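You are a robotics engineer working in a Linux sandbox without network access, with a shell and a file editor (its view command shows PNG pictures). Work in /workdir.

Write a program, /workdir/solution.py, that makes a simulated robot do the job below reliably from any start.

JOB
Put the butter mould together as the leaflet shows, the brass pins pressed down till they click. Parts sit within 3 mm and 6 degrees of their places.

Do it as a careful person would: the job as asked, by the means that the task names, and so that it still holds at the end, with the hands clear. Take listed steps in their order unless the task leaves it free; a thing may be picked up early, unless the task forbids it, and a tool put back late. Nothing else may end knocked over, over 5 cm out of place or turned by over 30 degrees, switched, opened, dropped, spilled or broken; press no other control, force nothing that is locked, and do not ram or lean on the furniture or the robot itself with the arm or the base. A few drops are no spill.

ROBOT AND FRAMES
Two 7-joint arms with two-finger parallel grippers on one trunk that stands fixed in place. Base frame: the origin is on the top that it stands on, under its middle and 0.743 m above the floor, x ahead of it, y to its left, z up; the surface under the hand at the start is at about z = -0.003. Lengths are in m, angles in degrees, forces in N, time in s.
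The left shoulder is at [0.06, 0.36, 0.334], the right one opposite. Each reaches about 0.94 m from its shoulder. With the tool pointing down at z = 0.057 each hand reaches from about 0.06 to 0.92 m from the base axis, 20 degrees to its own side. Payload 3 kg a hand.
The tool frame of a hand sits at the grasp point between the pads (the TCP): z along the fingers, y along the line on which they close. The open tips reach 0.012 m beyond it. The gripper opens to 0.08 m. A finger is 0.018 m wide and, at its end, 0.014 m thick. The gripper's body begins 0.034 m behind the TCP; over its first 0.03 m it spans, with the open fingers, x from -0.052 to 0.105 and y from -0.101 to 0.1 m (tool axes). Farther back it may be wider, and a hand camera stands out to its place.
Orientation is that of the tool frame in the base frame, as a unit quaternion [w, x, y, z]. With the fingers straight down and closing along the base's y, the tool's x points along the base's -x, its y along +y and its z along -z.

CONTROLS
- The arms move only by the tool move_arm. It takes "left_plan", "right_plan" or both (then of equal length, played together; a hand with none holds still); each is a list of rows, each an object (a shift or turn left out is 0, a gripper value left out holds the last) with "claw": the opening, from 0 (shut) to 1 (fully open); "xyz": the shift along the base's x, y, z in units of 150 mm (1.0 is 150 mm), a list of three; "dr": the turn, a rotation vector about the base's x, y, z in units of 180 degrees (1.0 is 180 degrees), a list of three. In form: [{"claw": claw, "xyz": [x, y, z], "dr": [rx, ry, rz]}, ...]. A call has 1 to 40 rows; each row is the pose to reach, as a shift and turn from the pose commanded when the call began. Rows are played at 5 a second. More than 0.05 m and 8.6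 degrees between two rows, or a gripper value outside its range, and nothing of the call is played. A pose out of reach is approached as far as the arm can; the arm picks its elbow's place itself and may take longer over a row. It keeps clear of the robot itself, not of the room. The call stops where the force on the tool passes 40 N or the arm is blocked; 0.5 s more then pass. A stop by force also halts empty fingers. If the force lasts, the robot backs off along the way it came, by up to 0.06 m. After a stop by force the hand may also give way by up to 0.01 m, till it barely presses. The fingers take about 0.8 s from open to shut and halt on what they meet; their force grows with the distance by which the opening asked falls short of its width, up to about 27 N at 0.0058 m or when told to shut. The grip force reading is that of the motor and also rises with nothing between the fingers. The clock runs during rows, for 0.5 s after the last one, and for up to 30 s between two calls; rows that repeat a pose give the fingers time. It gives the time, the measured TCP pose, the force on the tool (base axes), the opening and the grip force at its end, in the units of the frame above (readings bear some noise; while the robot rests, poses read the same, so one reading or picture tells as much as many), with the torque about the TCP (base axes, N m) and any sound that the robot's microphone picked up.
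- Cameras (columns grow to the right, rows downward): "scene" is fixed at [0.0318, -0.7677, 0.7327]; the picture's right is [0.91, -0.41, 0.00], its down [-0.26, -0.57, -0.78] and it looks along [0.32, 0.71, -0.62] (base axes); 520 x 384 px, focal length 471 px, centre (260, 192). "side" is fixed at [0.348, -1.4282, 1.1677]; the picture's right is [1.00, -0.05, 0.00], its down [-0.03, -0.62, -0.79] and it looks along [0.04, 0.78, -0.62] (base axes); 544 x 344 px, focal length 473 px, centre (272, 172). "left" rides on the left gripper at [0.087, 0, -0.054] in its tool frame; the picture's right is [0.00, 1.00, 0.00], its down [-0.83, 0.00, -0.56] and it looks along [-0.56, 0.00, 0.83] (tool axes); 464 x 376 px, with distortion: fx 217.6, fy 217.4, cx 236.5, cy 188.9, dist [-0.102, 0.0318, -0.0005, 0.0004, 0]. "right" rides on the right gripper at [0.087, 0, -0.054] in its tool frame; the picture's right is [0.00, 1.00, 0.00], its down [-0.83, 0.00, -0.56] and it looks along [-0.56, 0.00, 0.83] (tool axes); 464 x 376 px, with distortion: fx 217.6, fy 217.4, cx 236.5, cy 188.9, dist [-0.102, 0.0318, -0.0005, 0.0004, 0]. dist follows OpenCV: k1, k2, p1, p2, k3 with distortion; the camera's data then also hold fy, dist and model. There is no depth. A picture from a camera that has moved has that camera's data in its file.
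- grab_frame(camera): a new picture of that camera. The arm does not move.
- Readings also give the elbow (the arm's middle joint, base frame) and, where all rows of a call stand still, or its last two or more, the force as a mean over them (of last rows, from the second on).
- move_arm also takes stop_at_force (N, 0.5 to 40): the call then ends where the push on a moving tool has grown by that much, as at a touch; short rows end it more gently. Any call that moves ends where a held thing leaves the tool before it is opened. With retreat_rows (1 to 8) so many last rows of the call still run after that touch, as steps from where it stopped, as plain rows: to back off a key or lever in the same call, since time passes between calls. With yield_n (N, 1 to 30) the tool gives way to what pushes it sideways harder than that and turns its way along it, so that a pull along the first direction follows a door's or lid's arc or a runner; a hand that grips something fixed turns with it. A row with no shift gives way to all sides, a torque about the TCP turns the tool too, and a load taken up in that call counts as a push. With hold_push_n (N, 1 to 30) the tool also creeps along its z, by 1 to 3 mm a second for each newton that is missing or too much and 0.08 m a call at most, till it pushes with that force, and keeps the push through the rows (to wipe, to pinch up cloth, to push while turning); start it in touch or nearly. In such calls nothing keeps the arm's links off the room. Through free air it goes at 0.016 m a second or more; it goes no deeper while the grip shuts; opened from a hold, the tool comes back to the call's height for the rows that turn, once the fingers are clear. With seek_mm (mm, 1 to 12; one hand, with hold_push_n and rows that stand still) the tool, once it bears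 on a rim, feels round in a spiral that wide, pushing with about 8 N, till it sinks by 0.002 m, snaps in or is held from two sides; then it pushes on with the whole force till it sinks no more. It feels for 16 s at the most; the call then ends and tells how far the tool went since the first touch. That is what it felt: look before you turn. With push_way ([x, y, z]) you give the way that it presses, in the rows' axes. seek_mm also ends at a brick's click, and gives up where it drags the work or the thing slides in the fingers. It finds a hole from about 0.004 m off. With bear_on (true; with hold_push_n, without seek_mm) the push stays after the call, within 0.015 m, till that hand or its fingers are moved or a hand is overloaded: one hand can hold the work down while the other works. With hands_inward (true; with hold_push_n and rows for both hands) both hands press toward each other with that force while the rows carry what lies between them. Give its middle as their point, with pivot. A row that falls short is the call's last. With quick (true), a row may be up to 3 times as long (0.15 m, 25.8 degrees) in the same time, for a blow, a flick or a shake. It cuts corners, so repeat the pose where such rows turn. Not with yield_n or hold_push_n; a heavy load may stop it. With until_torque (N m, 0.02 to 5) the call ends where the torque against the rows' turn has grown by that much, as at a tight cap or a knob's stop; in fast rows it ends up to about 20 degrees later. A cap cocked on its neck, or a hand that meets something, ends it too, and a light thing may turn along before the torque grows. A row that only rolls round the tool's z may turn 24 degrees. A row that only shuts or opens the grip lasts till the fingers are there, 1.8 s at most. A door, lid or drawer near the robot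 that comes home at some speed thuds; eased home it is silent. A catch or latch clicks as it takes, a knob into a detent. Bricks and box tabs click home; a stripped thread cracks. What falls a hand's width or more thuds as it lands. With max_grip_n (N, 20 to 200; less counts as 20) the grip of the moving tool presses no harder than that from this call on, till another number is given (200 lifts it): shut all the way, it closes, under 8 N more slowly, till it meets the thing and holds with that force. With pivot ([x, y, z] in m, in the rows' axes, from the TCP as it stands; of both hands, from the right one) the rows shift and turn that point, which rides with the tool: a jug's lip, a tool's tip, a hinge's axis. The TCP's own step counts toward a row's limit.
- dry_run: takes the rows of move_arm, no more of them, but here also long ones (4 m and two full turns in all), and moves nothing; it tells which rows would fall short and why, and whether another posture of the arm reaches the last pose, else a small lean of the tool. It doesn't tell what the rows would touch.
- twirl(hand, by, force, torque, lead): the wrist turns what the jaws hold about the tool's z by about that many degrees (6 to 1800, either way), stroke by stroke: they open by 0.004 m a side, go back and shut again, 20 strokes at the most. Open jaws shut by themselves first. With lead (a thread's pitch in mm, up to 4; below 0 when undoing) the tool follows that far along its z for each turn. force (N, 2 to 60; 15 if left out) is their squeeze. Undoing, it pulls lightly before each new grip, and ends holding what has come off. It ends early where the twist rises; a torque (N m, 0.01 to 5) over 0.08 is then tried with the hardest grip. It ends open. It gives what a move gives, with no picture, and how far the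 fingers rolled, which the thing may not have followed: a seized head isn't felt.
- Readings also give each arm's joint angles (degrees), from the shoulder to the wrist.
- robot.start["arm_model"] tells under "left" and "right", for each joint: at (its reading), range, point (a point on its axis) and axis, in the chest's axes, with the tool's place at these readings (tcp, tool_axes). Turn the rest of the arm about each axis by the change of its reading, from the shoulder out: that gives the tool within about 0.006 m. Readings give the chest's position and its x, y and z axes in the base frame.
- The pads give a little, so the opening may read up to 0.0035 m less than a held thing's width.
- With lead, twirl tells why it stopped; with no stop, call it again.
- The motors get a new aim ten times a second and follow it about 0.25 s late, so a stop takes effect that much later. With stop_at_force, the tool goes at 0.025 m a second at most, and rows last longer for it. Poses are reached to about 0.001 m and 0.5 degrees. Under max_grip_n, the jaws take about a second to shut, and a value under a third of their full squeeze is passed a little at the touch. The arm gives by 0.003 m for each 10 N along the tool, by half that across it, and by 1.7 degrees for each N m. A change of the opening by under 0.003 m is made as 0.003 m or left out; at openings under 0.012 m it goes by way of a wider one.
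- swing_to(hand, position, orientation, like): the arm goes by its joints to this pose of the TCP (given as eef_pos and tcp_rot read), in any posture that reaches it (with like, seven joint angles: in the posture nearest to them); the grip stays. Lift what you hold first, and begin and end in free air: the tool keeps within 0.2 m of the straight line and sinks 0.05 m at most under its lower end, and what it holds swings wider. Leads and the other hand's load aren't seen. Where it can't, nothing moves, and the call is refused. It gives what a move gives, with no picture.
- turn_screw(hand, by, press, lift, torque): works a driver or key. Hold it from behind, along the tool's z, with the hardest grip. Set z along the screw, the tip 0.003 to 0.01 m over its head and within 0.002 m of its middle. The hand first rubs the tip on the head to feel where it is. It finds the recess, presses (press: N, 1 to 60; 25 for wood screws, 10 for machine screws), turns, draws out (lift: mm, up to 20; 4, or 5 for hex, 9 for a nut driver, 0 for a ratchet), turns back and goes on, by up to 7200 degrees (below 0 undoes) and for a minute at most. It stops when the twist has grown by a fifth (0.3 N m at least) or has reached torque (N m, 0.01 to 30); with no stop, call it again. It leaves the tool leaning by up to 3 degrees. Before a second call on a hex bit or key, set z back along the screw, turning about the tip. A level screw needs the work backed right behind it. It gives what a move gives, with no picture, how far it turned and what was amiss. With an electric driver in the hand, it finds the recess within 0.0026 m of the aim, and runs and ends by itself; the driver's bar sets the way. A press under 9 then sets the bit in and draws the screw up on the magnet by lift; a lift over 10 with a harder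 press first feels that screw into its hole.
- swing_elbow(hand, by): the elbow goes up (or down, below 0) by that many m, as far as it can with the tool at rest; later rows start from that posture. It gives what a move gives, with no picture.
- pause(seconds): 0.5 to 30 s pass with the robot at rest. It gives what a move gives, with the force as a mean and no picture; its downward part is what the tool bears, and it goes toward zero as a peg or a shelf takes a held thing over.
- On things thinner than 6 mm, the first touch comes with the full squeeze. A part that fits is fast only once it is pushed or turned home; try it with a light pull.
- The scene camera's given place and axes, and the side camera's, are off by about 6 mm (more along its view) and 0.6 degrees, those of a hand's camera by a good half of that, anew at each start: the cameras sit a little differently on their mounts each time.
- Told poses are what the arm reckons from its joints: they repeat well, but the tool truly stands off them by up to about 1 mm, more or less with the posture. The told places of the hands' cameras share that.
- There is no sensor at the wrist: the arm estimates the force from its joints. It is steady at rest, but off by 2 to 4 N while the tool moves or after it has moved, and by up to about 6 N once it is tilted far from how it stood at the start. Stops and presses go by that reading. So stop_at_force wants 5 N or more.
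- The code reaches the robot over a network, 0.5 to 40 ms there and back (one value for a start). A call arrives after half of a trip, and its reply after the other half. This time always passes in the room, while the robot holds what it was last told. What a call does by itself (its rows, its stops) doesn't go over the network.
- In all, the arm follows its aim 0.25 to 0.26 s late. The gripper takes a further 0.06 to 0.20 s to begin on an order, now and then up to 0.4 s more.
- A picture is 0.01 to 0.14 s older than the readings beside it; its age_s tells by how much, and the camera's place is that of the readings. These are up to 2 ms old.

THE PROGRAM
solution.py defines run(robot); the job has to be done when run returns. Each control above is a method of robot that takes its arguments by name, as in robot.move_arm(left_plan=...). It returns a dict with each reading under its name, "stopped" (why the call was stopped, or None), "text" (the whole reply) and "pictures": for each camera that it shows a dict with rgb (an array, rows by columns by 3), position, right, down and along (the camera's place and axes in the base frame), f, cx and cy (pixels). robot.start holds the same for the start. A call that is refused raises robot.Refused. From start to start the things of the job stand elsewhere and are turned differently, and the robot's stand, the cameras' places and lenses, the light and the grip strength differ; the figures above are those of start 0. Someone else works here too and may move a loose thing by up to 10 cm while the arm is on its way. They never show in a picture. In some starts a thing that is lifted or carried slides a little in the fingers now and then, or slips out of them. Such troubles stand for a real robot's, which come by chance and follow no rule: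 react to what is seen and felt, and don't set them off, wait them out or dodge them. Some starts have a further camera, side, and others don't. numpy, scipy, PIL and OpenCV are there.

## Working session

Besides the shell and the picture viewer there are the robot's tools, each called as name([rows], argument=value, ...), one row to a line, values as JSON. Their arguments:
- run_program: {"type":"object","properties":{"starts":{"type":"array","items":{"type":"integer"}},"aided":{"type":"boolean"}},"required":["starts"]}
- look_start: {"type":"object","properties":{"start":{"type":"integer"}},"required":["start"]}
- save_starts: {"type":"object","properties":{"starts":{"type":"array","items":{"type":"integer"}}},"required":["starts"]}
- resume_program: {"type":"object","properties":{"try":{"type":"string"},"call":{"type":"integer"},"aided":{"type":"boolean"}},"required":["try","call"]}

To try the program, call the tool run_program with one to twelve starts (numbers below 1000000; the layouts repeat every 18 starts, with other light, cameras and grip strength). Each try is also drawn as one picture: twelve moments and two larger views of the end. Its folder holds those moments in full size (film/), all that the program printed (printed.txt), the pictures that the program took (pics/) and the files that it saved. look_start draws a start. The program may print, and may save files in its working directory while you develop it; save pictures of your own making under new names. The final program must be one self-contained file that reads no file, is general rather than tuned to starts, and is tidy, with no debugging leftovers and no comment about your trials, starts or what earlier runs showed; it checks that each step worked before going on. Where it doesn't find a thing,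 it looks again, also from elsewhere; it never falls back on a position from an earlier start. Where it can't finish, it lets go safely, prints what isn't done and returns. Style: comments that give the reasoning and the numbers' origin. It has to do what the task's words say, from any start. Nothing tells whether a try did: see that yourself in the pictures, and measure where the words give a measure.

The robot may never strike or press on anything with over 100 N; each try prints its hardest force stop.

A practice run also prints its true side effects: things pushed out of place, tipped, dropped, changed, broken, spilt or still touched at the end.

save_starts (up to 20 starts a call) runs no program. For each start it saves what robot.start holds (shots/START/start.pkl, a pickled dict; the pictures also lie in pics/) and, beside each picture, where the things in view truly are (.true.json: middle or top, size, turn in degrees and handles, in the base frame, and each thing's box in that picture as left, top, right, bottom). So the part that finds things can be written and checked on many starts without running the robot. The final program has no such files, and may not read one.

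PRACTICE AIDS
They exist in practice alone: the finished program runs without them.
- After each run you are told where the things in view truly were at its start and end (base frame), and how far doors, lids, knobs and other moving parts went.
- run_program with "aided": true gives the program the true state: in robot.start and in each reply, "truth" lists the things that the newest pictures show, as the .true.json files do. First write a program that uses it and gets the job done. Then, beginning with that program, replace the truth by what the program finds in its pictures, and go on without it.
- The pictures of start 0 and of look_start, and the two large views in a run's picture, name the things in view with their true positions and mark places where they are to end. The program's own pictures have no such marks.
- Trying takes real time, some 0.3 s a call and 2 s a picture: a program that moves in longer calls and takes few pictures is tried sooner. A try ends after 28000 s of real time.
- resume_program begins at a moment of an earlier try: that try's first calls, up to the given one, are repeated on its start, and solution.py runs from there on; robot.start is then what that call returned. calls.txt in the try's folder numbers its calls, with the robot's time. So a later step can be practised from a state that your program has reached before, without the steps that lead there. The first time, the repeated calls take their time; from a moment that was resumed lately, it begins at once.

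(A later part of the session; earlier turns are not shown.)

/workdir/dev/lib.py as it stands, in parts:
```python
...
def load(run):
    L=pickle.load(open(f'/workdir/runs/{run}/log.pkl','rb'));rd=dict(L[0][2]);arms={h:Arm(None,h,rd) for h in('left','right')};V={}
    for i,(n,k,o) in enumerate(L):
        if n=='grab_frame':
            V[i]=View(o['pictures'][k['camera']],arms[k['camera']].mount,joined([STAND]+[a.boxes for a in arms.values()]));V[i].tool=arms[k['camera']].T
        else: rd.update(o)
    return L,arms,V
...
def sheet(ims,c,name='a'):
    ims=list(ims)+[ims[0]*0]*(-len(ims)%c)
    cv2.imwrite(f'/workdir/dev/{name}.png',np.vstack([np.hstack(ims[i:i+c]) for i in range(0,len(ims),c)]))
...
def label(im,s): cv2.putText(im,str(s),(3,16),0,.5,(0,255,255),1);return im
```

```bash
cd /workdir; sed -n 1,330p src/e_job.py
```

```text
# ---------------------------------------------------------------------------
# The job
# ---------------------------------------------------------------------------

HOVER = 0.12  # straight moves begin this far over a grip or seat: more than a pin's length
SPARE = 0.016  # the fingers open this much wider than the part
TOUCH = 8  # N; twice the error of the force reading
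CATCH = 0.006  # a pin meets its catch this far from home
PRESS = 31  # N; a push fit takes up to about 25, and the force reading may be off by 6
# Where to try a seat, in mm along and across the pads; the slots catch a part about 1 mm each way.
PECKS = [(0, 0), (0.3, 0), (-1.5, 0), (1.5, 0), (-3, 0), (3, 0), (0, -1.5), (0, 1.5)]
# A part that touches down within so many mm of home is in (6 if not listed). On its slot's
# rim the block or a side stops at least 3.5 mm short, a pin on its catch 6 and beside its hole 14.
HOME = {BLOCK: 2.5, SIDE: 2.2, PIN: 10.5}
DETOUR = 5  # setting a part down to grip it anew costs as much as the most awkward direct grasp
# In the table's frame: its top, the walls' beams 2 cm behind it and 8 cm to its left, and the bench to its right.
ROOM = boxes_around([cuboid(3000, 3000, (-100, 0)), cuboid((435, 900), 3000, (0, 2000)),
                     cuboid(3000, (765, 1200), (0, 2000)), cuboid((-100, 900), (-2000, -830), (0, 350))])

# One carry: who takes which part how, and where on which support it goes; postures are those at HOVER.
Carry = namedtuple("Carry", "cost arm part grasp width start support spot end")
# The part stays in its slot and serves to drag what it sits in to the spot.
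Drag = namedtuple("Drag", "cost arm part grasp width start spot")
# The shut fingertips, set on the part or behind it, slide it by the shift.
Nudge = namedtuple("Nudge", "cost arm part tool start shift on_top")


def is_at(part, seat):
    """The job allows 3 mm and 6 degrees; a little of that is left for the error of measuring."""
    return any(not differs(seat @ E, part.local, 2.5 * MM, 5) for E in equal_turns(part.shape))


class Job:
    def __init__(self, robot):
        self.robot, readings = robot, dict(robot.start)
        self.arms = self.left, self.right = [Arm(robot, hand, readings) for hand in ("left", "right")]
        self.feet = joined([STAND] + [arm.chain.foot for arm in self.arms])
        self.scene = Scene()
        self.room = None  # boxes in the table's frame, once that is found
        self.base = None
        self.doubtful = {}  # things that have to be looked for before going on, and where
        self.origins = {}  # for each part that was taken: the parent, pose and freedom that it had
        self.seated = []
        self.confirmed = set()  # seated parts that were doubted for nothing, and have not been touched since
        self.unpressed = set()  # pins that stand on their catch
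        self.chance = np.random.default_rng(0)

    # -- getting about ------------------------------------------------------

    def other(self, arm):
        return self.left if arm is self.right else self.right

    def load(self, arm):
        return next((thing for thing in self.scene.things if thing.parent is arm), None)

    def on_tool(self, arm):
        part = self.load(arm)
        return joined([hand_boxes(arm.opening)] + ([moved(part.local, part.shape.boxes)] if part else []))

    def obstacles(self, arm, other_links=None, without=None):
        """All that the arm could hit. Of the other arm, which can make way, maybe only the first links."""
        # The robot's own guard keeps a hand about 1 cm off the other arm and over 3 cm off the feet.
        groups = [STAND, grown(some(self.other(arm).boxes, 0, other_links), 0.01)]
        groups += [grown(each.chain.foot, 0.035) for each in self.arms]
        groups += [grown(some(self.other(arm).boxes, 0, 1), 0.025)]  # its shoulder, however that is turned
        groups += [thing.boxes for thing in self.scene.things if thing.parent is not arm and thing is not without]
        return joined(groups + ([moved(self.scene.table.T, self.room)] if self.room else []))

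    def rate(self, arm, targets, obstacles):
        """Postures for these tool poses, and their costs; 4 cm of room are wanted."""
        q, cost = arm.chain.best(targets)
        possible = np.isfinite(cost)
        room = arm.chain.room(q[possible], self.on_tool(arm), obstacles)
        cost[possible] += np.where(room > 0, 150 * np.maximum(0.04 - room, 0), np.inf)
        cost[possible] += abs(q[possible] - arm.joints).max(1) / 4
        return np.nan_to_num(q), cost + arm.aversion(targets)

    def swing(self, arm, goal):
        arm.swing(goal, self.on_tool(arm), self.obstacles(arm))

    def park(self, arm, keep_clear):
        """Hold the hand away from the table's middle and the other arm, the shoulder turned off these boxes.

        An empty hand goes high. A load stays low and over the table, where a fall would do no harm.
        """
        other, outward, loaded = self.other(arm), np.sign(arm.chain.shoulder[1]), bool(self.load(arm))
        places = np.array(list(itertools.product(range(-70, 161, 10), (0.3, 0.38, 0.46, 0.54, 0.62),
                                                 (0.24, 0.3) if loaded else (0.45, 0.55, 0.65, 0.75))))
        targets = np.array([arm.out(*place * (outward, 1, 1)) @ DOWN for place in places])
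        q, cost = self.rate(arm, targets, joined([self.obstacles(arm), grown(keep_clear, 0.025)]))
        on_table = apply(inv(self.scene.table.T), targets[:, :3, 3])[:, :2]
        cost += 15 * np.maximum(0.5 - norm(on_table, axis=1), 0)
        cost += 15 * np.maximum(0.85 - norm(targets[:, :2, 3] - other.chain.shoulder[:2], axis=1), 0)
        cost += 100 * loaded * np.maximum(abs(on_table) - TABLE / 2 + 0.17, 0).sum(1)
        cost += abs(q[:, 0]) / 2 + 8 * np.maximum(places[:, 1] - 0.46, 0)
        shoulders = some(arm.chain.boxes(q, self.on_tool(arm)), 1, 5)
        cost -= 300 * clearance(shoulders, joined([keep_clear, other.boxes]), 0.04)
        if np.isinf(cost.min()):
            raise Setback(f"the {arm.hand} arm cannot make way")
        self.swing(arm, q[cost.argmin()])
        arm.parked = True

    def make_way(self, arm, goal):
        """Get the other arm out of the way of this posture, and of going down from there."""
        other, (T, size) = self.other(arm), arm.chain.boxes(goal, self.on_tool(arm))
        wanted = joined([Boxes(raised(T[0], -depth), size) for depth in (0, HOVER)])

        def gap():
            return clearance(moved(pose()[None], some(other.boxes, 1)), wanted)[0]

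        if not other.parked or gap() < 0.03:
            with suppress(Setback):
                self.park(other, wanted)
        if gap() < 0.008:
            raise arm.failure(arm.chain.forward(goal)[0], "has the other one in its way")

    def travel(self, arm, goal):
        self.make_way(arm, goal)
        self.swing(arm, goal)

    # -- looking ------------------------------------------------------------

    def picture(self, arm):
        arm.readings.update(self.robot.pause(seconds=0.5))  # pictures lag the readings, so come to rest first
        picture = self.robot.grab_frame(camera=arm.hand)["pictures"][arm.hand]
        return View(picture, arm.mount, joined([self.feet, self.left.boxes, self.right.boxes]))

    def look_at(self, point, distance, arms, slant=0, heading=None):
        """A picture of the point by the best placed of the arms; the heading counts from its bearing."""
        penalty = abs(STANCES[:, 1] - slant) / 15 + 4 * (STANCES[:, 2] - 1)
        if heading is not None:
            penalty += abs((STANCES[:, 0] - heading + 180) % 360 - 180) / 30
        options = []
        for arm in arms:
            q, cost = self.rate(arm, arm.stances(point, distance), self.obstacles(arm, 1))
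            options += zip(cost + penalty, q, itertools.repeat(arm))
        cost, q, arm = min(options, key=lambda option: option[0])
        if np.isfinite(cost):
            with suppress(Setback):  # the callers make do with fewer pictures
                self.travel(arm, q)
                return [self.picture(arm)]
        return []

    def look_across(self, arm):
        """A picture of the arm's load by the other hand, as nearly as may be along the line that the fingers close on.

        It shows what their own camera hardly can: how the part has pivoted between them.
        """
        other, part = self.other(arm), self.load(arm)
        point = apply(part.T, part.shape.middle / 2)
        targets = other.stances(point, 0.2)
        q, cost = self.rate(other, targets, self.obstacles(other))
        cost += 8 * (1 - abs((targets @ CAMERA)[:, :3, 2] @ arm.T[:3, 1])) + 4 * (STANCES[:, 2] - 1)
        sights = moved(other.stances(point, 0) @ CAMERA, capsule((0, 0, 0), (0, 0, -0.2), 5 * MM))
        cost[clearance(sights, arm.boxes) < 0] += 8
        views = []
        if np.isfinite(cost.min()):
            with suppress(Setback):
                self.swing(other, q[cost.argmin()])
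                views.append(self.picture(other))
            self.make_way(arm, arm.joints)
        return views

    def overview(self, heading=None):
        """Four pictures along the table; from 0.42 m each shows about 0.8 x 0.5 m."""
        stations = ((self.right, -0.45), (self.right, -0.1), (self.left, 0.4), (self.left, 0.1))
        views = []
        for arm, y in stations:
            point = apply(self.scene.table.T, (0, y, 0))
            views += self.look_at(point, 0.42, [arm], 0, heading) or self.look_at(point, 0.42, self.arms, 0, heading)
        return views

    def survey(self, attempt):
        """Find the table and all things, and calibrate the cameras on them."""
        scene, right = self.scene, self.right
        for arm in self.arms:
            arm.move(raised(arm.T, max(0.42 - arm.T[2, 3], 0)))  # well above the leaflet
        views = [self.picture(arm) for arm in self.arms]
        # Till the walls are known only the right arm swings, drawn in over the table.
        bearing = np.clip(right.bearing(right.T[:3, 3]), -40, 40)
        for heading in np.array([90, 35, -30]) + 10 * attempt:
            target = right.out(bearing, 0.36, 0.45) @ turn("z", heading - bearing) @ turn("y", 10) @ DOWN
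            q, cost = self.rate(right, target[None], self.obstacles(right))
            if np.isfinite(cost[0]):
                self.swing(right, q[0])
                views.append(self.picture(right))
        scene.things = []
        fill = scene.find_table(views)
        note('table', fill, to_vector(scene.table.T))  #DEV
        if fill < 0.15:
            raise Setback("the table was not found")
        centre = scene.table.T[:3, 3]

        def discover(shape, freedom, enough):
            thing = Thing(shape, scene.table, pose(), freedom)
            scene.things += [thing] + [Thing(part, thing, slot, SLOTTED) for part, slot in RACKS.get(shape, ())]
            match = scene.find(thing, views, centre, TABLE[1] / 2)
            note('discover', thing, match, np.round([r[0] for r in scene.results], 2))  #DEV
            if match < enough:
                raise Setback(f"the {shape.name} was not found")
            thing.freedom = LYING
            return thing

        # Till the things are known, keep above the tallest of them, the leaflet.
        self.room = joined([ROOM, boxes_around([cuboid(*TABLE / MM, (0, 270))])])
        views += self.overview(None if attempt == 0 else 120 * attempt)
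        scene.find_table(views)
        leaflet = discover(LEAFLET, LYING + play((0, 0, 2), 0), 0.15)  # its top does not show against the wall
        self.room = joined([ROOM, boxes_around([cuboid(*TABLE / MM, (0, 115))])])  # the next tallest are the pins
        note('table', to_vector(scene.table.T))  #DEV
        self.base = discover(BASE, LYING + play((0, 0, 10), 0), SURE)
        for arm, heading in itertools.product(self.arms, (-70, 70)):
            views += self.look_at(self.base.middle, 0.27, [arm], 24, heading)
        unknowns = [scene.table, self.left.mount, self.right.mount]
        scene.adjust(views, unknowns + [self.base], (12, 8, 5, 3, 2))
        scene.adjust(views, [leaflet], (12, 8, 5, 3))
        for shape in (LONG_DRAINER, SHORT_DRAINER, PRESSER, BLOCK, YOKE, YOKE):
            discover(shape, LYING, SEEN)
        scene.things.remove(leaflet)  # its model is too rough to calibrate on
        scene.adjust(views[5:], unknowns + scene.things + views[5:], (5, 3, 2, 2))
        scene.things.append(leaflet)
        for thing in scene.things:
            scene.check_grooves(thing, views[5:])
        self.room = ROOM
        note('calibrated', *unknowns, *scene.things)  #DEV

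    def observe(self, arm, wanted):
        """Take a picture; measure the arm's load and the wanted thing, and notice what was moved."""
        scene, view, part = self.scene, self.picture(arm), self.load(arm)
        if part:
            self.check_grip(arm)
            scene.follow(part, [view])
        found = wanted is scene.table or scene.track(wanted, view)
        for thing in scene.things:
            if thing.parent is scene.table and thing is not wanted and thing.shape is not LEAFLET:
                match, count = scene.match(scene.group(thing), [view])
                if count > 50 and match < 0.3:
                    scene.track(thing, view)
        if not found:
            raise self.doubt(wanted, Setback(f"the {wanted.shape.name} is not where it was"))
        return view

    def doubt(self, thing, setback=None):
        self.doubtful[thing] = thing.middle
        return setback

    def unseat(self, part):
        """Strike a part off as not done, and with it a pin that has not clicked: that may have pushed it aside."""
        for pin in self.unpressed - {part}:
            self.seated.remove(pin)
            self.doubt(pin)
        self.seated.remove(part)
        self.unpressed.clear()

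    def seek(self, thing, centre, last_round=False):
        """Look for a thing from up to six sides; if it is not there, all over the table, and closely again."""
        scene, views, before = self.scene, [], (thing.parent, thing.rest, thing.freedom)
        arms = [arm for arm in self.arms if not self.load(arm)]
        for headings, enough in (((-30, 90), GOOD), ((150, 30, -90, -150), SEEN)):
            for heading in headings:  # the angles vary, so that a second search sees more than the first
                views += self.look_at(centre, 0.26, arms, 24, heading + self.chance.uniform(-15, 15))
            if len(views) < 2:
                continue
            thing.put(*before)
            scene.adjust(views, [other for other in scene.things if other.parent is scene.table], (4, 2))
            scene.adjust(views, [other for other in scene.things if other.parent not in self.arms], (2, 2))
            stays = scene.match([thing], views)[0]
            note('stays', thing, stays)  #DEV
            fitted = (thing.parent, thing.local, thing.freedom)
            match = scene.locate(thing, views, centre, 0.3) if stays < GOOD else 0
            if match < max(stays + 0.08, enough):
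                thing.put(*fitted)
            elif thing in self.seated and (thing.parent is not self.base or not is_at(thing, before[1])):
                self.unseat(thing)
            if max(stays, match - 0.1 * (len(views) < 3)) > enough:
                for other in scene.things:  # what has it knocked over?
                    match, count = scene.match([other], views)
                    if match < 0.3 and count > 40 * len(views) and other.shape not in (PIN, LEAFLET):
                        note('knocked', other, match, count)  #DEV
                        self.doubt(other)
                return
        if not last_round:
            scene.locate(thing, views + self.overview(), scene.table.T[:3, 3], TABLE[1] / 2)
            centre = thing.middle
            thing.put(*before)
            return self.seek(thing, centre, True)
        if thing not in self.seated:
            raise Setback(f"the {thing.shape.name} was not found")
        print(f"Felt, but not confirmed by sight: the seat of a {thing.shape.name}.")

    # -- planning -----------------------------------------------------------

    def reach(self, arm, part, T, tools, widths):
        """For the part at T, the cost of each grasp (infinite if not possible) and its posture at HOVER."""
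        around, itself = self.obstacles(arm, 1, part), moved(T, part.shape.boxes)
        obstacles = joined([around, itself])
        targets, lifts = T @ tools, np.array([raised(pose(), height) for height in (0, HOVER / 2, HOVER)])
        costs, postures = np.full(len(tools), np.inf), np.zeros((len(tools), 7))
        from_above = (targets[:, 2, 2] < 0.1) & (abs(targets[:, 2, 1]) < 0.35)
        for width in np.unique(widths.round(4)):
            hand = hand_boxes(min(width + SPARE, 0.08) if width else 0)
            index = np.flatnonzero(from_above & (widths.round(4) == width))
            index = index[clearance(moved(targets[index], hand), obstacles, MM) > 0]
            index = index[clearance(moved(targets[index], hand_boxes(width - 2 * MM)), around, MM) > 0]
            if not len(index):
                continue
            q, cost = arm.chain.inverse((lifts @ targets[index, None]).reshape(-1, 4, 4))
            q, cost = q.reshape(len(index), 3, -1, 7), cost.reshape(len(index), 3, -1).max(1)
            for _ in range(4):  # the cheapest postures in turn, till one has room
                rows = np.flatnonzero(np.isfinite(cost.min(1)) & np.isinf(costs[index]))
                best = cost[rows].argmin(1)
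                room = arm.chain.room(q[rows, :, best].reshape(-1, 7), hand, obstacles).reshape(-1, 3)
                cramped = 50 * np.maximum(0.04 - room[:, 2], 0)  # up there, only the robot and the walls are near
                costs[index[rows]] = np.where(room.min(1) > 0, cost[rows, best] + cramped, np.inf)
                postures[index[rows]], cost[rows, best] = q[rows, 2, best], np.inf
        # A hand that leans by over 30 degrees sees less and less of what is under it, and nothing with its camera below.
        lean, blind = np.maximum(targets[:, 2, 2] + 0.87, 0), (targets @ CAMERA)[:, 2, 2] > -0.2
        return costs + 4 * lean + 3 * blind + arm.aversion(targets), postures

    def surroundings(self, thing):
        return joined([other.boxes for other in self.scene.things if not other.rides_on(thing)] + [self.feet])

    def free_places(self, part):
        """Places on the table in front of the robot and 9 cm clear of all things, the handiest first."""
        places = np.array([pose((x, y, 0)) for x in np.arange(-0.3, 0.31, 0.03) for y in np.arange(-0.57, 0.58, 0.03)])
        T = self.scene.table.T @ places
        clear = clearance(moved(T, boxes_around([cuboid(0, 0, (0, 10))], 0.09)), self.surroundings(part)) > 0
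        # An arm is at its best about 0.5 m from its shoulder, and of little use 0.22 m nearer or farther.
        off = np.array([norm(T[:, :2, 3] - arm.chain.shoulder[:2], axis=1) - 0.5 for arm in self.arms])
        good = clear & (T[:, 0, 3] > 0.15) & (abs(off).min(0) < 0.22)
```

```bash
cd /workdir; grep -E "discover|table|SETB" runs/023_start39/notes.txt | cut -c1-170; echo; grep -E "discover|SETB" runs/023_start44/notes.txt | head -16| cut -c1-170; echo; for r in runs/02[123]*; do echo $r $(grep discover $r/notes.txt | sed -E 's/.*> ([0-9.]+) \[(.*)\]/\1/' | head -8); done
cd dev; cat > t1.py <<'E'
from lib import *
L,arms,V=load('023_start39')
ims=[label(np.ascontiguousarray(V[i].image[:,:,::-1].astype(np.uint8)),i) for i in sorted(V)[:9]]
sheet(ims,3)
E
python t1.py
```

```text
15> table 0.49 [0.399 0.205 0 0 0 -0.201]
29> discover <leaflet off[-21.1 42.2 -3.4 0.1 -0.1 -16.2] err[-24.5 1.1 6.3 0.3 0]> 0.38 [0.38 0.08 0.06 0.38 0.05 0.03 0.02 0.03]
29> table [0.399 0.205 0 0 0 -0.201]
29> discover <base off[2.3 6.1 -15.5 0 -0 2.8] err[4.7 3.6 -6.5 0.3 0]> 0.72 [0.72 0.37 0.31 0.15 0.11 0.13 0.14 0.12]
44> table 0.44 [0.407 0.193 0 0 0 -0.201]
58> discover <leaflet off[22.8 -8.5 1.6 0 -0 16.3] err[-15.2 1.1 11.4 0.3 0]> 0.96 [0.21 0.04 0.2 0.18 0.02 0.96 0.11 0.15]
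58> table [0.405 0.196 0 0 0 -0.192]
58> discover <base off[-5.1 -0.4 -12.5 0 0 2.4] err[-3 2.3 -3.5 0.4 0]> 0.71 [0.71 0.34 0.32 0.1 0.44 0.17 0.16 0.14]
73> table 0.41 [0.392 0.192 0 0 0 -0.183]
87> discover <leaflet off[8.9 0.6 -2.1 0 -0 14.5] err[-28 3.9 7.7 0.5 0]> 0.53 [0.3 0.04 0.15 0.53 0.06 0.25 0.07 0.02]
87> table [0.401 0.201 0 0 0 -0.209]
87> discover <base off[1 1 -12.2 -0 -0 3] err[2 -4.1 -3.2 0 0]> 0.72 [0.72 0.4 0.34 0.16 0.09 0.51 0.16 0.46]
102> table 0.42 [0.398 0.191 0 0 0 -0.209]
116> discover <leaflet off[11.2 28.8 -7.4 0 0 0.4] err[-19.4 -1.5 2.3 0.9 0]> 0.82 [0.82 0.04 0.15 0.03 0.82 0.14 0.06 0.32]
116> table [0.402 0.198 0 0 0 -0.218]
116> discover <base off[0 6.8 -15.7 0 -0 -2.3] err[4.6 3.3 -6.7 0.2 0]> 0.72 [0.38 0.72 0.37 0.15 0.08 0.13 0.19 0.13]

30> discover <leaflet off[-17.1 8.6 -7.7 0.1 -0.1 0.7] err[-17 -11.9 -1 -0.3 0]> 0.45 [0.45 0.09 0.1 0.01 0.06 0.04 0.06 0.14]
30> discover <base off[2 2.4 -9.8 0 0 1.7] err[-2.9 0.4 -2.8 -0.3 0]> 0.77 [0.77 0.54 0.29 0.47 0.14 0.16 0.15 0.18]
44> discover <long off[3.4 -2.6 -0.8 0.2 -0.1 -0.4] err[2.4 -3 4.8 -0.4 0]> 0.38 [0.28 0.38 0.26 0.23 0.05 0.1 0.11 0.15]
73> discover <leaflet off[11.6 8 -5.1 -0 -0 1] err[-17.4 -12.8 0.5 0 0]> 0.58 [0.58 0.31 0.58 0.1 0.04 0.29 0.06 0.33]
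73> discover <base off[-1.8 -1.4 -6.7 -0 -0 1.8] err[0.5 -1.9 -1.1 -0.2 0]> 0.93 [0.93 0.43 0.25 0.62 0.16 0.15 0.19 0.35]
87> discover <long off[3.4 -1.5 -1.1 0.2 -0 -0.6] err[2.3 -1.8 5.8 -0.6 0]> 0.55 [0.42 0.55 0.22 0.07 0.16 0.24 0.16 0.19]
87> discover <short off[-0.3 14.3 -0.2 -0 -0 -1.6] err[1.4 -2.9 6.8 0.4 0]> 0.68 [0.68 0.34 0.18 0.21 0.1 0.13 0.11 0.11]
87> discover <presser off[6.8 -1.1 -0.2 0 -0 -27.9] err[-0.4 -0.9 6.7 -0.9 0]> 0.61 [0.56 0.35 0.61 0.55 0.14 0.06 0.36 0]
87> discover <print off[0 1.7 -0.4 0 0 2.5] err[-3.4 2.1 6.1 -0.5 0]> 0.79 [0.79 0.21 0.07 0.78 0.79 0.42 0.12 0.51]
87> discover <yoke off[2.3 -4.2 -0.1 0 -0 -0.3] err[-6.5 -1.5 6.7 -0.3 0]> 0.84 [0.84 0.83 0.32 0.46 0.79 0.3 0.18 0.64]
87> discover <yoke off[0.7 -5.9 -0 -0 -0 3] err[-4.4 -0.9 6.8 0 0]> 0.83 [0.83 0.32 0 0.79 0.18 0.63 0.06 0.01]
164> SETBACK the grooved side slipped out of the fingers
311> SETBACK the left arm did not get through

runs/021_start12 0.38 0.82 0.68 0.77 0.79 0.94 0.87 0.71
runs/021_start16 0.31 0.96 0.65 0.74 0.78 0.90 0.88 0.80
runs/021_start17 0.40 0.76 0.73 0.80 0.80 0.91 0.83 0.72
runs/022_start37 0.41 0.84 0.76 0.84 0.86 0.93 0.85 0.82
runs/022_start42 0.56 0.97 0.70 0.82 0.78 0.93 0.87 0.87
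runs/022_start43 0.23 0.95 0.51 0.80 0.50 0.91 0.85 0.79
runs/022_start50 0.43 0.97 0.58 0.78 0.75 0.77 0.83 0.68
runs/022_start52 0.38 0.96 0.71 0.80 0.81 0.81 0.85 0.81
runs/022_start53 0.38 0.79 0.82 0.78 0.84 0.93 0.83 0.70
runs/023_start39 0.38 0.72 0.96 0.71 0.53 0.72 0.82 0.72
runs/023_start41 0.38 0.92 0.50 0.75 0.63 0.76 0.82 0.68
runs/023_start44 0.45 0.77 0.38 0.58 0.93 0.55 0.68 0.61
runs/023_start46 0.41 0.90 0.56 0.79 0.76 0.93 0.61 0.57
runs/023_start47 0.35 0.95 0.84 0.81 0.84 0.94 0.86 0.66
runs/023_start48 0.37 0.84 0.75 0.85 0.79 0.93 0.74 0.70
```

View /workdir/dev/a.png

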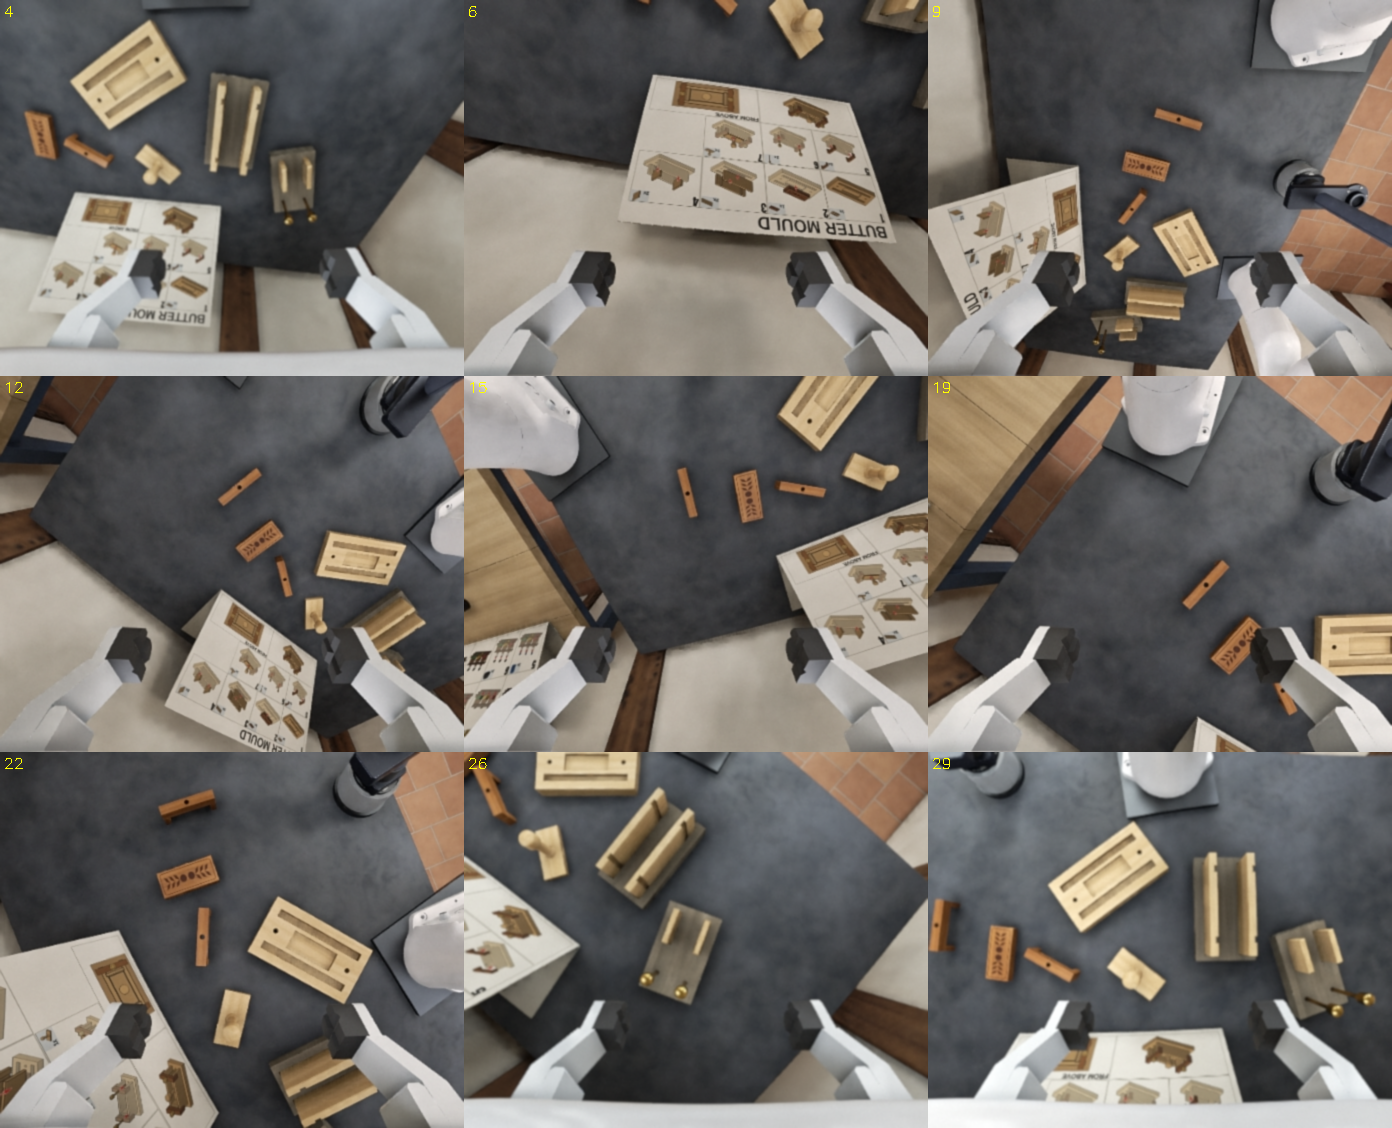

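```bash
cd /workdir; grep -E "calibrated" runs/023_start44/notes.txt | sed 's/> </\n/g' | cut -c1-150; ./n.sh 023_start44 30 44 150; cat src/z_rec.py; sed -n 1,174p src/b_shapes.py
```

```text
87> calibrated [-0 0 -5.43 0.01 -0 -0] [1.11 0.35 -4.49 -0.05 0.08 -0.06] [4.13 -3.37 4.11 -0.14 0.16 -0.05] <base off[-1.4 0.9 -0.2 0 -0.1 1.7] err[-
long off[3.2 0.7 0.1 0.1 -0.1 -0.5] err[0.9 0 1.7 -0.5 0]
grooved off[-0.2 0 0 0 0 -0.1] err[0.1 0.3 1.6 -0.6 0]
grooved off[-0.1 0 0 0 -0 -0] err[0.7 0.9 1.8 -0.5 0]
short off[0.9 17.3 -0.1 0 -0 -1.7] err[0.8 0.3 1.5 0.3 0]
end off[-0.1 -0 -0 -0 -0 -0.2] err[1.1 1.1 1.5 0.1 0]
end off[-0.3 0.1 0 -0 -0 0.1] err[1 0.5 1.5 0.4 0]
brass off[-0.2 0 0 -0 -0 0] err[0.6 0.6 1.3 0.3 0]
brass off[-0.2 0 0 0 -0 -0] err[1.4 0.6 1.4 0.3 0]
presser off[7.6 -0.9 0.2 0 -0.1 -27.2] err[0.2 -0.4 1.8 -0.2 0]
print off[1.4 -1.4 0.2 -0 -0 2.6] err[-0.6 0.2 1.5 -0.4 0]
yoke off[8.1 -5.8 -0.1 0 -0 -0.4] err[-0.8 0.2 1.4 -0.4 0]
yoke off[4.2 -6.9 -0.1 -0 -0 3.2] err[-0.8 0.1 1.4 0.2 0]
leaflet off[12.9 8.3 -3.2 0.1 -0.5 0.8] err[-17.3 -12.4 -2 -0.2 0]>
30> discover <leaflet off[-17.1 8.6 -7.7 0.1 -0.1 0.7] err[-17 -11.9 -1 -0.3 0]> 0.45 [0.45 0.09 0.1 0.01 0.06 0.04 0.06 0.14]
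30> table [0.301 -0.142 0 0 0 0.559]
30> discover <base off[2 2.4 -9.8 0 0 1.7] err[-2.9 0.4 -2.8 -0.3 0]> 0.77 [0.77 0.54 0.29 0.47 0.14 0.16 0.15 0.18]
  #31 swin l 38.70 [318 -182.3 179.1] [53 22 14 113 -20 50 -63] [0.5 1.5 0] 80.00   
  #34 swin l 43.50 [258.2 -207.1 179.7] [80 22 -12 113 19 50 63] [0.4 0.8 -0.2] 80.00   
  #37 swin l 46.90 [358 13.5 574] [48 -16 1 100 0 96 26] [0 -0.3 1] 80.00   
  #38 swin l 49.00 [359.6 360.1 749.6] [0 -22 -0 75 0 128 -0] [2.2 -0.4 -1] 80.00   
  #39 swin r 51.60 [295.2 -203.4 182.3] [29 -22 -2 164 15 56 27] [0.9 -1.4 -0.3] 80.00   
  #42 swin r 54.70 [291.9 -198.7 182.6] [39 -22 3 164 -15 56 -28] [-0.5 -0.5 0] 80.00   
44> discover <long off[3.4 -2.6 -0.8 0.2 -0.1 -0.4] err[2.4 -3 4.8 -0.4 0]> 0.38 [0.28 0.38 0.26 0.23 0.05 0.1 0.11 0.15]


# ======== development recorder (not part of the final file) ========
import pickle as _pk, time as _tm, traceback as _tb
LOG = []; TXT = []; STATE = {}; JOB = []
_NAMES = {'butter mould base':BASE,'carved print block':BLOCK,'grooved side':SIDE,'end piece':END,'wooden yoke':YOKE,'brass pin':PIN,'butter presser':PRESSER,'long drainer':LONG_DRAINER,'short drainer':SHORT_DRAINER,'leaflet':LEAFLET}
_U = np.array([1e3] * 3 + [57.3] * 3)
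def _fmt(x):
    if isinstance(x, Thing):
        tr = next((o['truth'] for n, k, o in LOG[::-1] if 'truth' in o and any(_NAMES.get(t['name']) is x.shape for t in o['truth'])), [])
        c = apply(x.T, (x.shape.corners.min(0) + x.shape.corners.max(0)) / 2); yaw = np.degrees(np.arctan2(x.T[1, 0], x.T[0, 0]))
        per = 360 / len(equal_turns(x.shape))
        e = [np.r_[(c - t['centre']) * 1e3, (yaw - t['yaw'] - 90 * (x.shape is LEAFLET) + per / 2) % per - per / 2, t['tilt']] for t in tr if _NAMES.get(t['name']) is x.shape]
        return '<%s off%s%s>' % (x.shape.name.split()[0], _fmt((x.offset * _U).round(1)), ' err' + _fmt(min(e, key=lambda v: norm(v[:3])).round(1)) if e else '')
    if isinstance(x, Frame): return _fmt((x.offset * _U).round(2))
    if isinstance(x, (np.ndarray, list, tuple)): return '[' + ' '.join('%g' % round(float(v), 3) for v in np.ravel(x)) + ']'
    if isinstance(x, (float, np.floating)): return '%.2f' % x
    return str(x)
def _snap():
    if not JOB: return
    j = JOB[0]; sc = j.scene; key = lambda p: 'table' if p is sc.table else p.hand if isinstance(p, Arm) else sc.things.index(p)
    i = max([i for i, l in enumerate(LOG) if l[0] == 'grab_frame'], default=0)
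    STATE[i] = dict(things=[(t.shape.name, key(t.parent), t.rest.copy(), t.offset.copy(), t.freedom, t in j.seated) for t in sc.things], table=(sc.table.rest, sc.table.offset), mounts={a.hand: a.mount.offset for a in j.arms})
def note(*a): TXT.append('%d> ' % (len(LOG) - 1) + ' '.join(_fmt(x) for x in a))
_real = _run = run; _init = Job.__init__
def _i(s, r): _init(s, r); JOB.append(s)
Job.__init__ = _i
class _Rec:
    def __init__(s, r): s.r = r; s.start = r.start; s.Refused = r.Refused; LOG.append(('start', {}, r.start))
    def __getattr__(s, n):
        def f(**k):
            if n != 'pause' and LOG[-1][0] == 'grab_frame': _snap()
            try: o = getattr(s.r, n)(**k)
            except s.Refused as e:
                LOG.append((n, k, {'refused': str(e)})); note('REFUSED', n, e); raise
            LOG.append((n, k, o))
            h = k.get('hand') or k.get('camera') or ('left' if 'left_plan' in k else 'right')
            x = [l for l in o['text'].split('\n') if l and not l.startswith(('time', 'left_', 'right_', 'chest', 'left joints', 'right joints'))] if n != 'grab_frame' else []
            if h + '_eef_pos' in o and (n != 'pause' or len(x) > 1):
                off = ''
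                if 'like' in k and abs(np.array(k['like']) - o[h + '_joint angles']).max() > 8: off = 'OFF ' + _fmt(np.round(k['like']))
                TXT.append('  #%d ' % (len(LOG) - 1) + ' '.join(_fmt(v) for v in (n[:4], h[0], o['time'], np.array(o[h + '_eef_pos']) * 1e3, np.round(o[h + '_joint angles']), o[h + '_wrist_force'], o[h + '_gripper_width'] * 1e3, o['stopped'] or '', ' | '.join(x), off)))
            return o
        return f
def run(robot):
    t0 = _tm.time()
    try: _run(_Rec(robot))
    finally:
        _snap(); print('cpu', round(_tm.process_time()), 'calls', len(LOG), 'pics', sum(l[0] == 'grab_frame' for l in LOG))
        _pk.dump(LOG, open('log.pkl', 'wb')); _pk.dump(STATE, open('state.pkl', 'wb')); open('notes.txt', 'w').write('\n'.join(TXT) + '\n')
# ---------------------------------------------------------------------------
# The things. Their measured sizes are in mm, the origin is the middle of the foot.
# ---------------------------------------------------------------------------

def cuboid(*ranges):
    """Corners of a box; a range is (from, to), or a width about zero."""
    spans = [r if np.ndim(r) else (-r / 2, r / 2) for r in ranges]
    return np.array(list(itertools.product(*spans))) * MM


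def rectangle(length, width, z, x=0, y=0):
    corners = ((1, 1), (-1, 1), (-1, -1), (1, -1))
    return np.array([(x + i * length / 2, y + j * width / 2, z) for i, j in corners]) * MM


def circle(radius, z, x=0, y=0):
    a = np.radians(np.arange(0, 360, 22.5))
    return np.c_[x + radius * np.cos(a), y + radius * np.sin(a), z + 0 * a] * MM


def slab(length, width, foot, top, foot_chamfer=0, top_chamfer=0):
    levels = ((foot, foot_chamfer), (foot + foot_chamfer, 0), (top - top_chamfer, 0), (top, top_chamfer))
    return np.vstack([rectangle(length - 2 * c, width - 2 * c, z) for z, c in levels])


def turned(*profile):
    """A round solid from (radius, height) pairs."""
    return np.vstack([circle(r, z) for r, z in profile])


class Shape:
    """Convex solids, and the outlines of holes in their top (marks)."""

    def __init__(self, name, colour, solids, marks=(), grips=(), is_round=False):
        self.name, self.colour, self.solids = name, colour, solids
        self.grips, self.is_round = grips, is_round  # the boxes that fingers take; round about z?
        self.boxes = boxes_around(solids)
        self.corners = np.vstack(solids)
        self.planes, edges = [], []
        hulls = [ConvexHull(points) for points in solids]
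        for index, hull in enumerate(hulls):
            self.planes.append(np.unique(hull.equations.round(6), axis=0))
            for face, neighbours in enumerate(hull.neighbors):
                for k, other in enumerate(neighbours):
                    normals = hull.equations[[face, other], :3]
                    if other > face and normals[0] @ normals[1] < 0.9999:
                        edges.append((hull.points[np.delete(hull.simplices[face], k)], normals, index))
        for mark in marks:
            edges += [(mark[[k - 1, k]], [(0, 0, 1)] * 2, -1) for k in range(len(mark))]
        self.ends, self.normals, self.owner = (np.array(column) for column in zip(*edges))
        self.middle = np.average(self.boxes.T[:, :3, 3], axis=0, weights=[h.volume for h in hulls])
        self.radius = norm(self.corners - self.middle, axis=1).max()

    def outside(self, points):
        """How far the points lie outside (below zero: inside)."""
        return np.min([(points @ p[:, :3].T + p[:, 3]).max(1) for p in self.planes], 0)

    def hides(self, eye, points, owner=None):
        """Which points the solids hide from the eye (or touch), other than each point's own solid."""
        hidden = np.zeros(len(points), bool)
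        sight = points - eye
        if (norm(np.cross(sight, self.middle - eye), axis=1) < self.radius * norm(sight, axis=1)).any():
            for index, planes in enumerate(self.planes):
                a, b = (p @ planes[:, :3].T + planes[:, 3] - 0.3 * MM for p in (points, eye))
                crossing = a / (a - b + 1e-12)
                enters, leaves = np.where(a > 0, crossing, 0).max(1), np.where(b > 0, crossing, 1).min(1)
                hidden |= (enters <= leaves) & ~((a > 0) & (b > 0)).any(1) & (owner != index)
        return hidden

    def outline(self, eye, step):
        """Points `step` radians apart on the edges that show: silhouette, sharp folds, marks.

        Returns them with their edges' directions and outward normals.
        """
        start, along = self.ends[:, 0], self.ends[:, 1] - self.ends[:, 0]
        sight = eye - self.ends.mean(1)
        distance = norm(sight, axis=1)
        facing = np.einsum("ijk,ik->ij", self.normals, sight) / distance[:, None]
        sharp = ((self.normals[:, 0] * self.normals[:, 1]).sum(1) < 0.3) | (self.owner < 0)
        shows = (facing.prod(1) < 0) | (sharp & (facing > 0.12).all(1))
        angle = np.r_[0, np.cumsum(shows * norm(np.cross(along, sight), axis=1) / distance ** 2)]
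        at = np.arange(step / 2, angle[-1], step)
        edge = np.searchsorted(angle, at) - 1
        points = start[edge] + along[edge] * ((at - angle[edge]) / np.diff(angle)[edge])[:, None]
        lifted = points + np.outer(self.owner[edge] < 0, (0, 0, 0.5 * MM))
        seen = ~self.hides(eye, lifted, self.owner[edge])
        return points[seen], along[edge[seen]], self.normals[edge[seen]].sum(1)


def side_solids():
    """A 176 x 14 x 64 board less two grooves, 11 wide and 5 deep, in its +y face."""
    board = slab(176, 14, 0, 64, 1.2, 1.2)
    cuts = [((-88, -7), (88, 2)), ((-88, 2), (-66, 7)), ((-55, 2), (55, 7)), ((66, 2), (88, 7))]
    return [np.clip(board, np.r_[low, 0] * MM, np.r_[high, 64] * MM) for low, high in cuts]


BOTH = (1, -1)
TABLE = np.array([0.83, 1.37])  # depth and length, in m
BASE = Shape("base", "yellow", [cuboid(210, 116, (0, 22))],
             [rectangle(93.2, 37.2, 22)] + [rectangle(177.4, 15.2, 22, y=33 * s) for s in BOTH]
             + [circle(4.6, 22, x=78 * s) for s in BOTH])
BLOCK = Shape("print block", "red", [slab(107.6, 49.9, 5.5, 21.5, 0.3, 0.9), slab(92, 36, 0, 5.5, 1.3)],
              [circle(6.1, 21.5, x=7.7 * s) * (1, 1.2, 1) for s in BOTH],  # the carving's two ovals
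              grips=[cuboid(107.6, 49.9, (5.5, 21.5))])
SIDE = Shape("grooved side", "yellow", side_solids(), grips=[cuboid(176, 14, (0, 64))])
END = Shape("end piece", "yellow", [slab(10, 60.8, 0, 56, 2, 2)], grips=[cuboid(10, 60.8, (0, 56))])
YOKE = Shape("yoke", "red",
             [cuboid(18, 104, (20, 36))]
             + [np.vstack([cuboid(18, (40.6 * s, 52 * s), (5.7, 20)), cuboid(18, (43.4 * s, 52 * s), (0, 0))])
                for s in BOTH],
             [circle(4.6, 36)], grips=[cuboid(18, 104, (20, 36))])
PIN = Shape("brass pin", "brass",
            [turned((2.4, 0), (3.9, 3.7), (3.9, 86.4)), turned((9, 86.4), (9.9, 88.3), (9.9, 102.3), (6, 105.6))],
            # The head is taken a little high, to keep the fingers off the yoke; the shaft only to fetch a fallen pin.
            grips=[cuboid(20, 20, (86, 112)), cuboid(7.8, 7.8, (0, 86))], is_round=True)
PRESSER = Shape("presser", "yellow",
                [slab(107, 49.3, 0, 11.6, 1.7, 0.7), turned((9, 11.6), (9, 50)),
                 turned((9, 50), (15, 58), (15, 75), (10.7, 78.5), (2, 80))],
                grips=[cuboid(30, 30, (50, 80))], is_round=True)
LONG_DRAINER = Shape("long drainer", "yellow", [cuboid(116, 200, (0, 20))])
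SHORT_DRAINER = Shape("short drainer", "yellow", [cuboid(104, 170, (0, 30))])
# The leaflet is a board that leans back by 30 degrees on its stand; its x points away from the reader.
LEANING = place_mm(-96, 0, 3) @ turn("y", 30)
LEAFLET = Shape("leaflet", "light", [apply(LEANING, cuboid((0, 4), 420, (0, 302)))])
LEAFLET.boxes = moved(LEANING, boxes_around([cuboid((0, 150), 420, (0, 302))], 3 * MM))

# Where the drainers' slots hold their parts.
RACKS = {
    LONG_DRAINER: [(SIDE, place_mm(33 * s, 0, 8, 90)) for s in BOTH],
    SHORT_DRAINER: [(END, place_mm(28 * s, -40, 16)) for s in BOTH] + [(PIN, place_mm(28 * s, 50, 6)) for s in BOTH],
}

# The leaflet's steps: each kind of part with its seats on the base. The sides sink
# 8 mm into their slots, the yokes' bars rest on them, the pins' heads on the yokes.
STEPS = [
    (BLOCK, [place_mm(0, 0, 16.5)]),
    (SIDE, [place_mm(0, -33, 14), place_mm(0, 33, 14, 180)]),
    (END, [place_mm(60.5 * s, 0, 22) for s in BOTH]),
    (YOKE, [place_mm(78 * s, 0, 58) for s in BOTH]),
    (PIN, [place_mm(78 * s, 0, 8) for s in BOTH]),
    (PRESSER, [place_mm(0, 0, 38)]),
]


def equal_turns(shape):
    """The turns about its own z that leave a part looking and fitting the same."""
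    step = {SIDE: 360, LONG_DRAINER: 360, SHORT_DRAINER: 360, LEAFLET: 360, PIN: 30}.get(shape, 180)
    return [turn("z", a) for a in range(0, 360, step)]


def tidied(shape, T):
    """Of the poses that look like this one, the one that suits the planner's grasps and seats."""
    if shape in (SIDE, END) and T[2, 2] < 0:  # they are the same upside down
        return T @ pose(shape.middle) @ turn("y", 180) @ pose(-shape.middle)
    if shape is PIN:  # its y level
        return T @ turn("z", np.degrees(np.arctan2(T[2, 1], T[2, 0])))
    return T


@cache
def resting_poses(shape):
    """The distinct ways a part can rest on a level top at the origin, upright first."""
    hull = ConvexHull(shape.corners)
    found = []
    for plane in sorted(np.unique(hull.equations.round(5), axis=0), key=lambda plane: plane[2]):
        T = pose(axes=Rotation.align_vectors([(0, 0, -1)], [plane[:3]])[0].as_matrix()) @ pose(-shape.middle)
        height = -apply(T, shape.corners)[:, 2].min()
        plumb = apply(inv(T), circle(50, -1000) * height)  # under its middle, when tipped by 3 degrees any way
        stands = (plumb @ hull.equations[:, :3].T + hull.equations[:, 3]).max() < 0.02 * MM
        if stands and all(norm(apply(E, T[2, :3]) - old[2, :3]) > 0.3 for old in found for E in equal_turns(shape)):
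            found.append(raised(tidied(shape, T) if shape is PIN else T, height))
    return found
```

```bash
cd /workdir/dev; cat > t1.py <<'E'
from lib import *
ims=[]
for run,idx in(('023_start39',(29,22)),('023_start44',(30,44)),('023_start41',(29,22))):
    L,arms,V=load(run)
    for i in idx:
        i=min(V,key=lambda k:abs(k-i));v=V[i]
        ims.append(label(np.ascontiguousarray(v.image[:,:,::-1].astype(np.uint8)),f'{run} {i} {L[i][1]["camera"]}'))
        ims.append(cv2.cvtColor((v.evidence['yellow']*255).astype(np.uint8),cv2.COLOR_GRAY2BGR))
sheet(ims,4)
E
python t1.py
```

```text
(no output)
```

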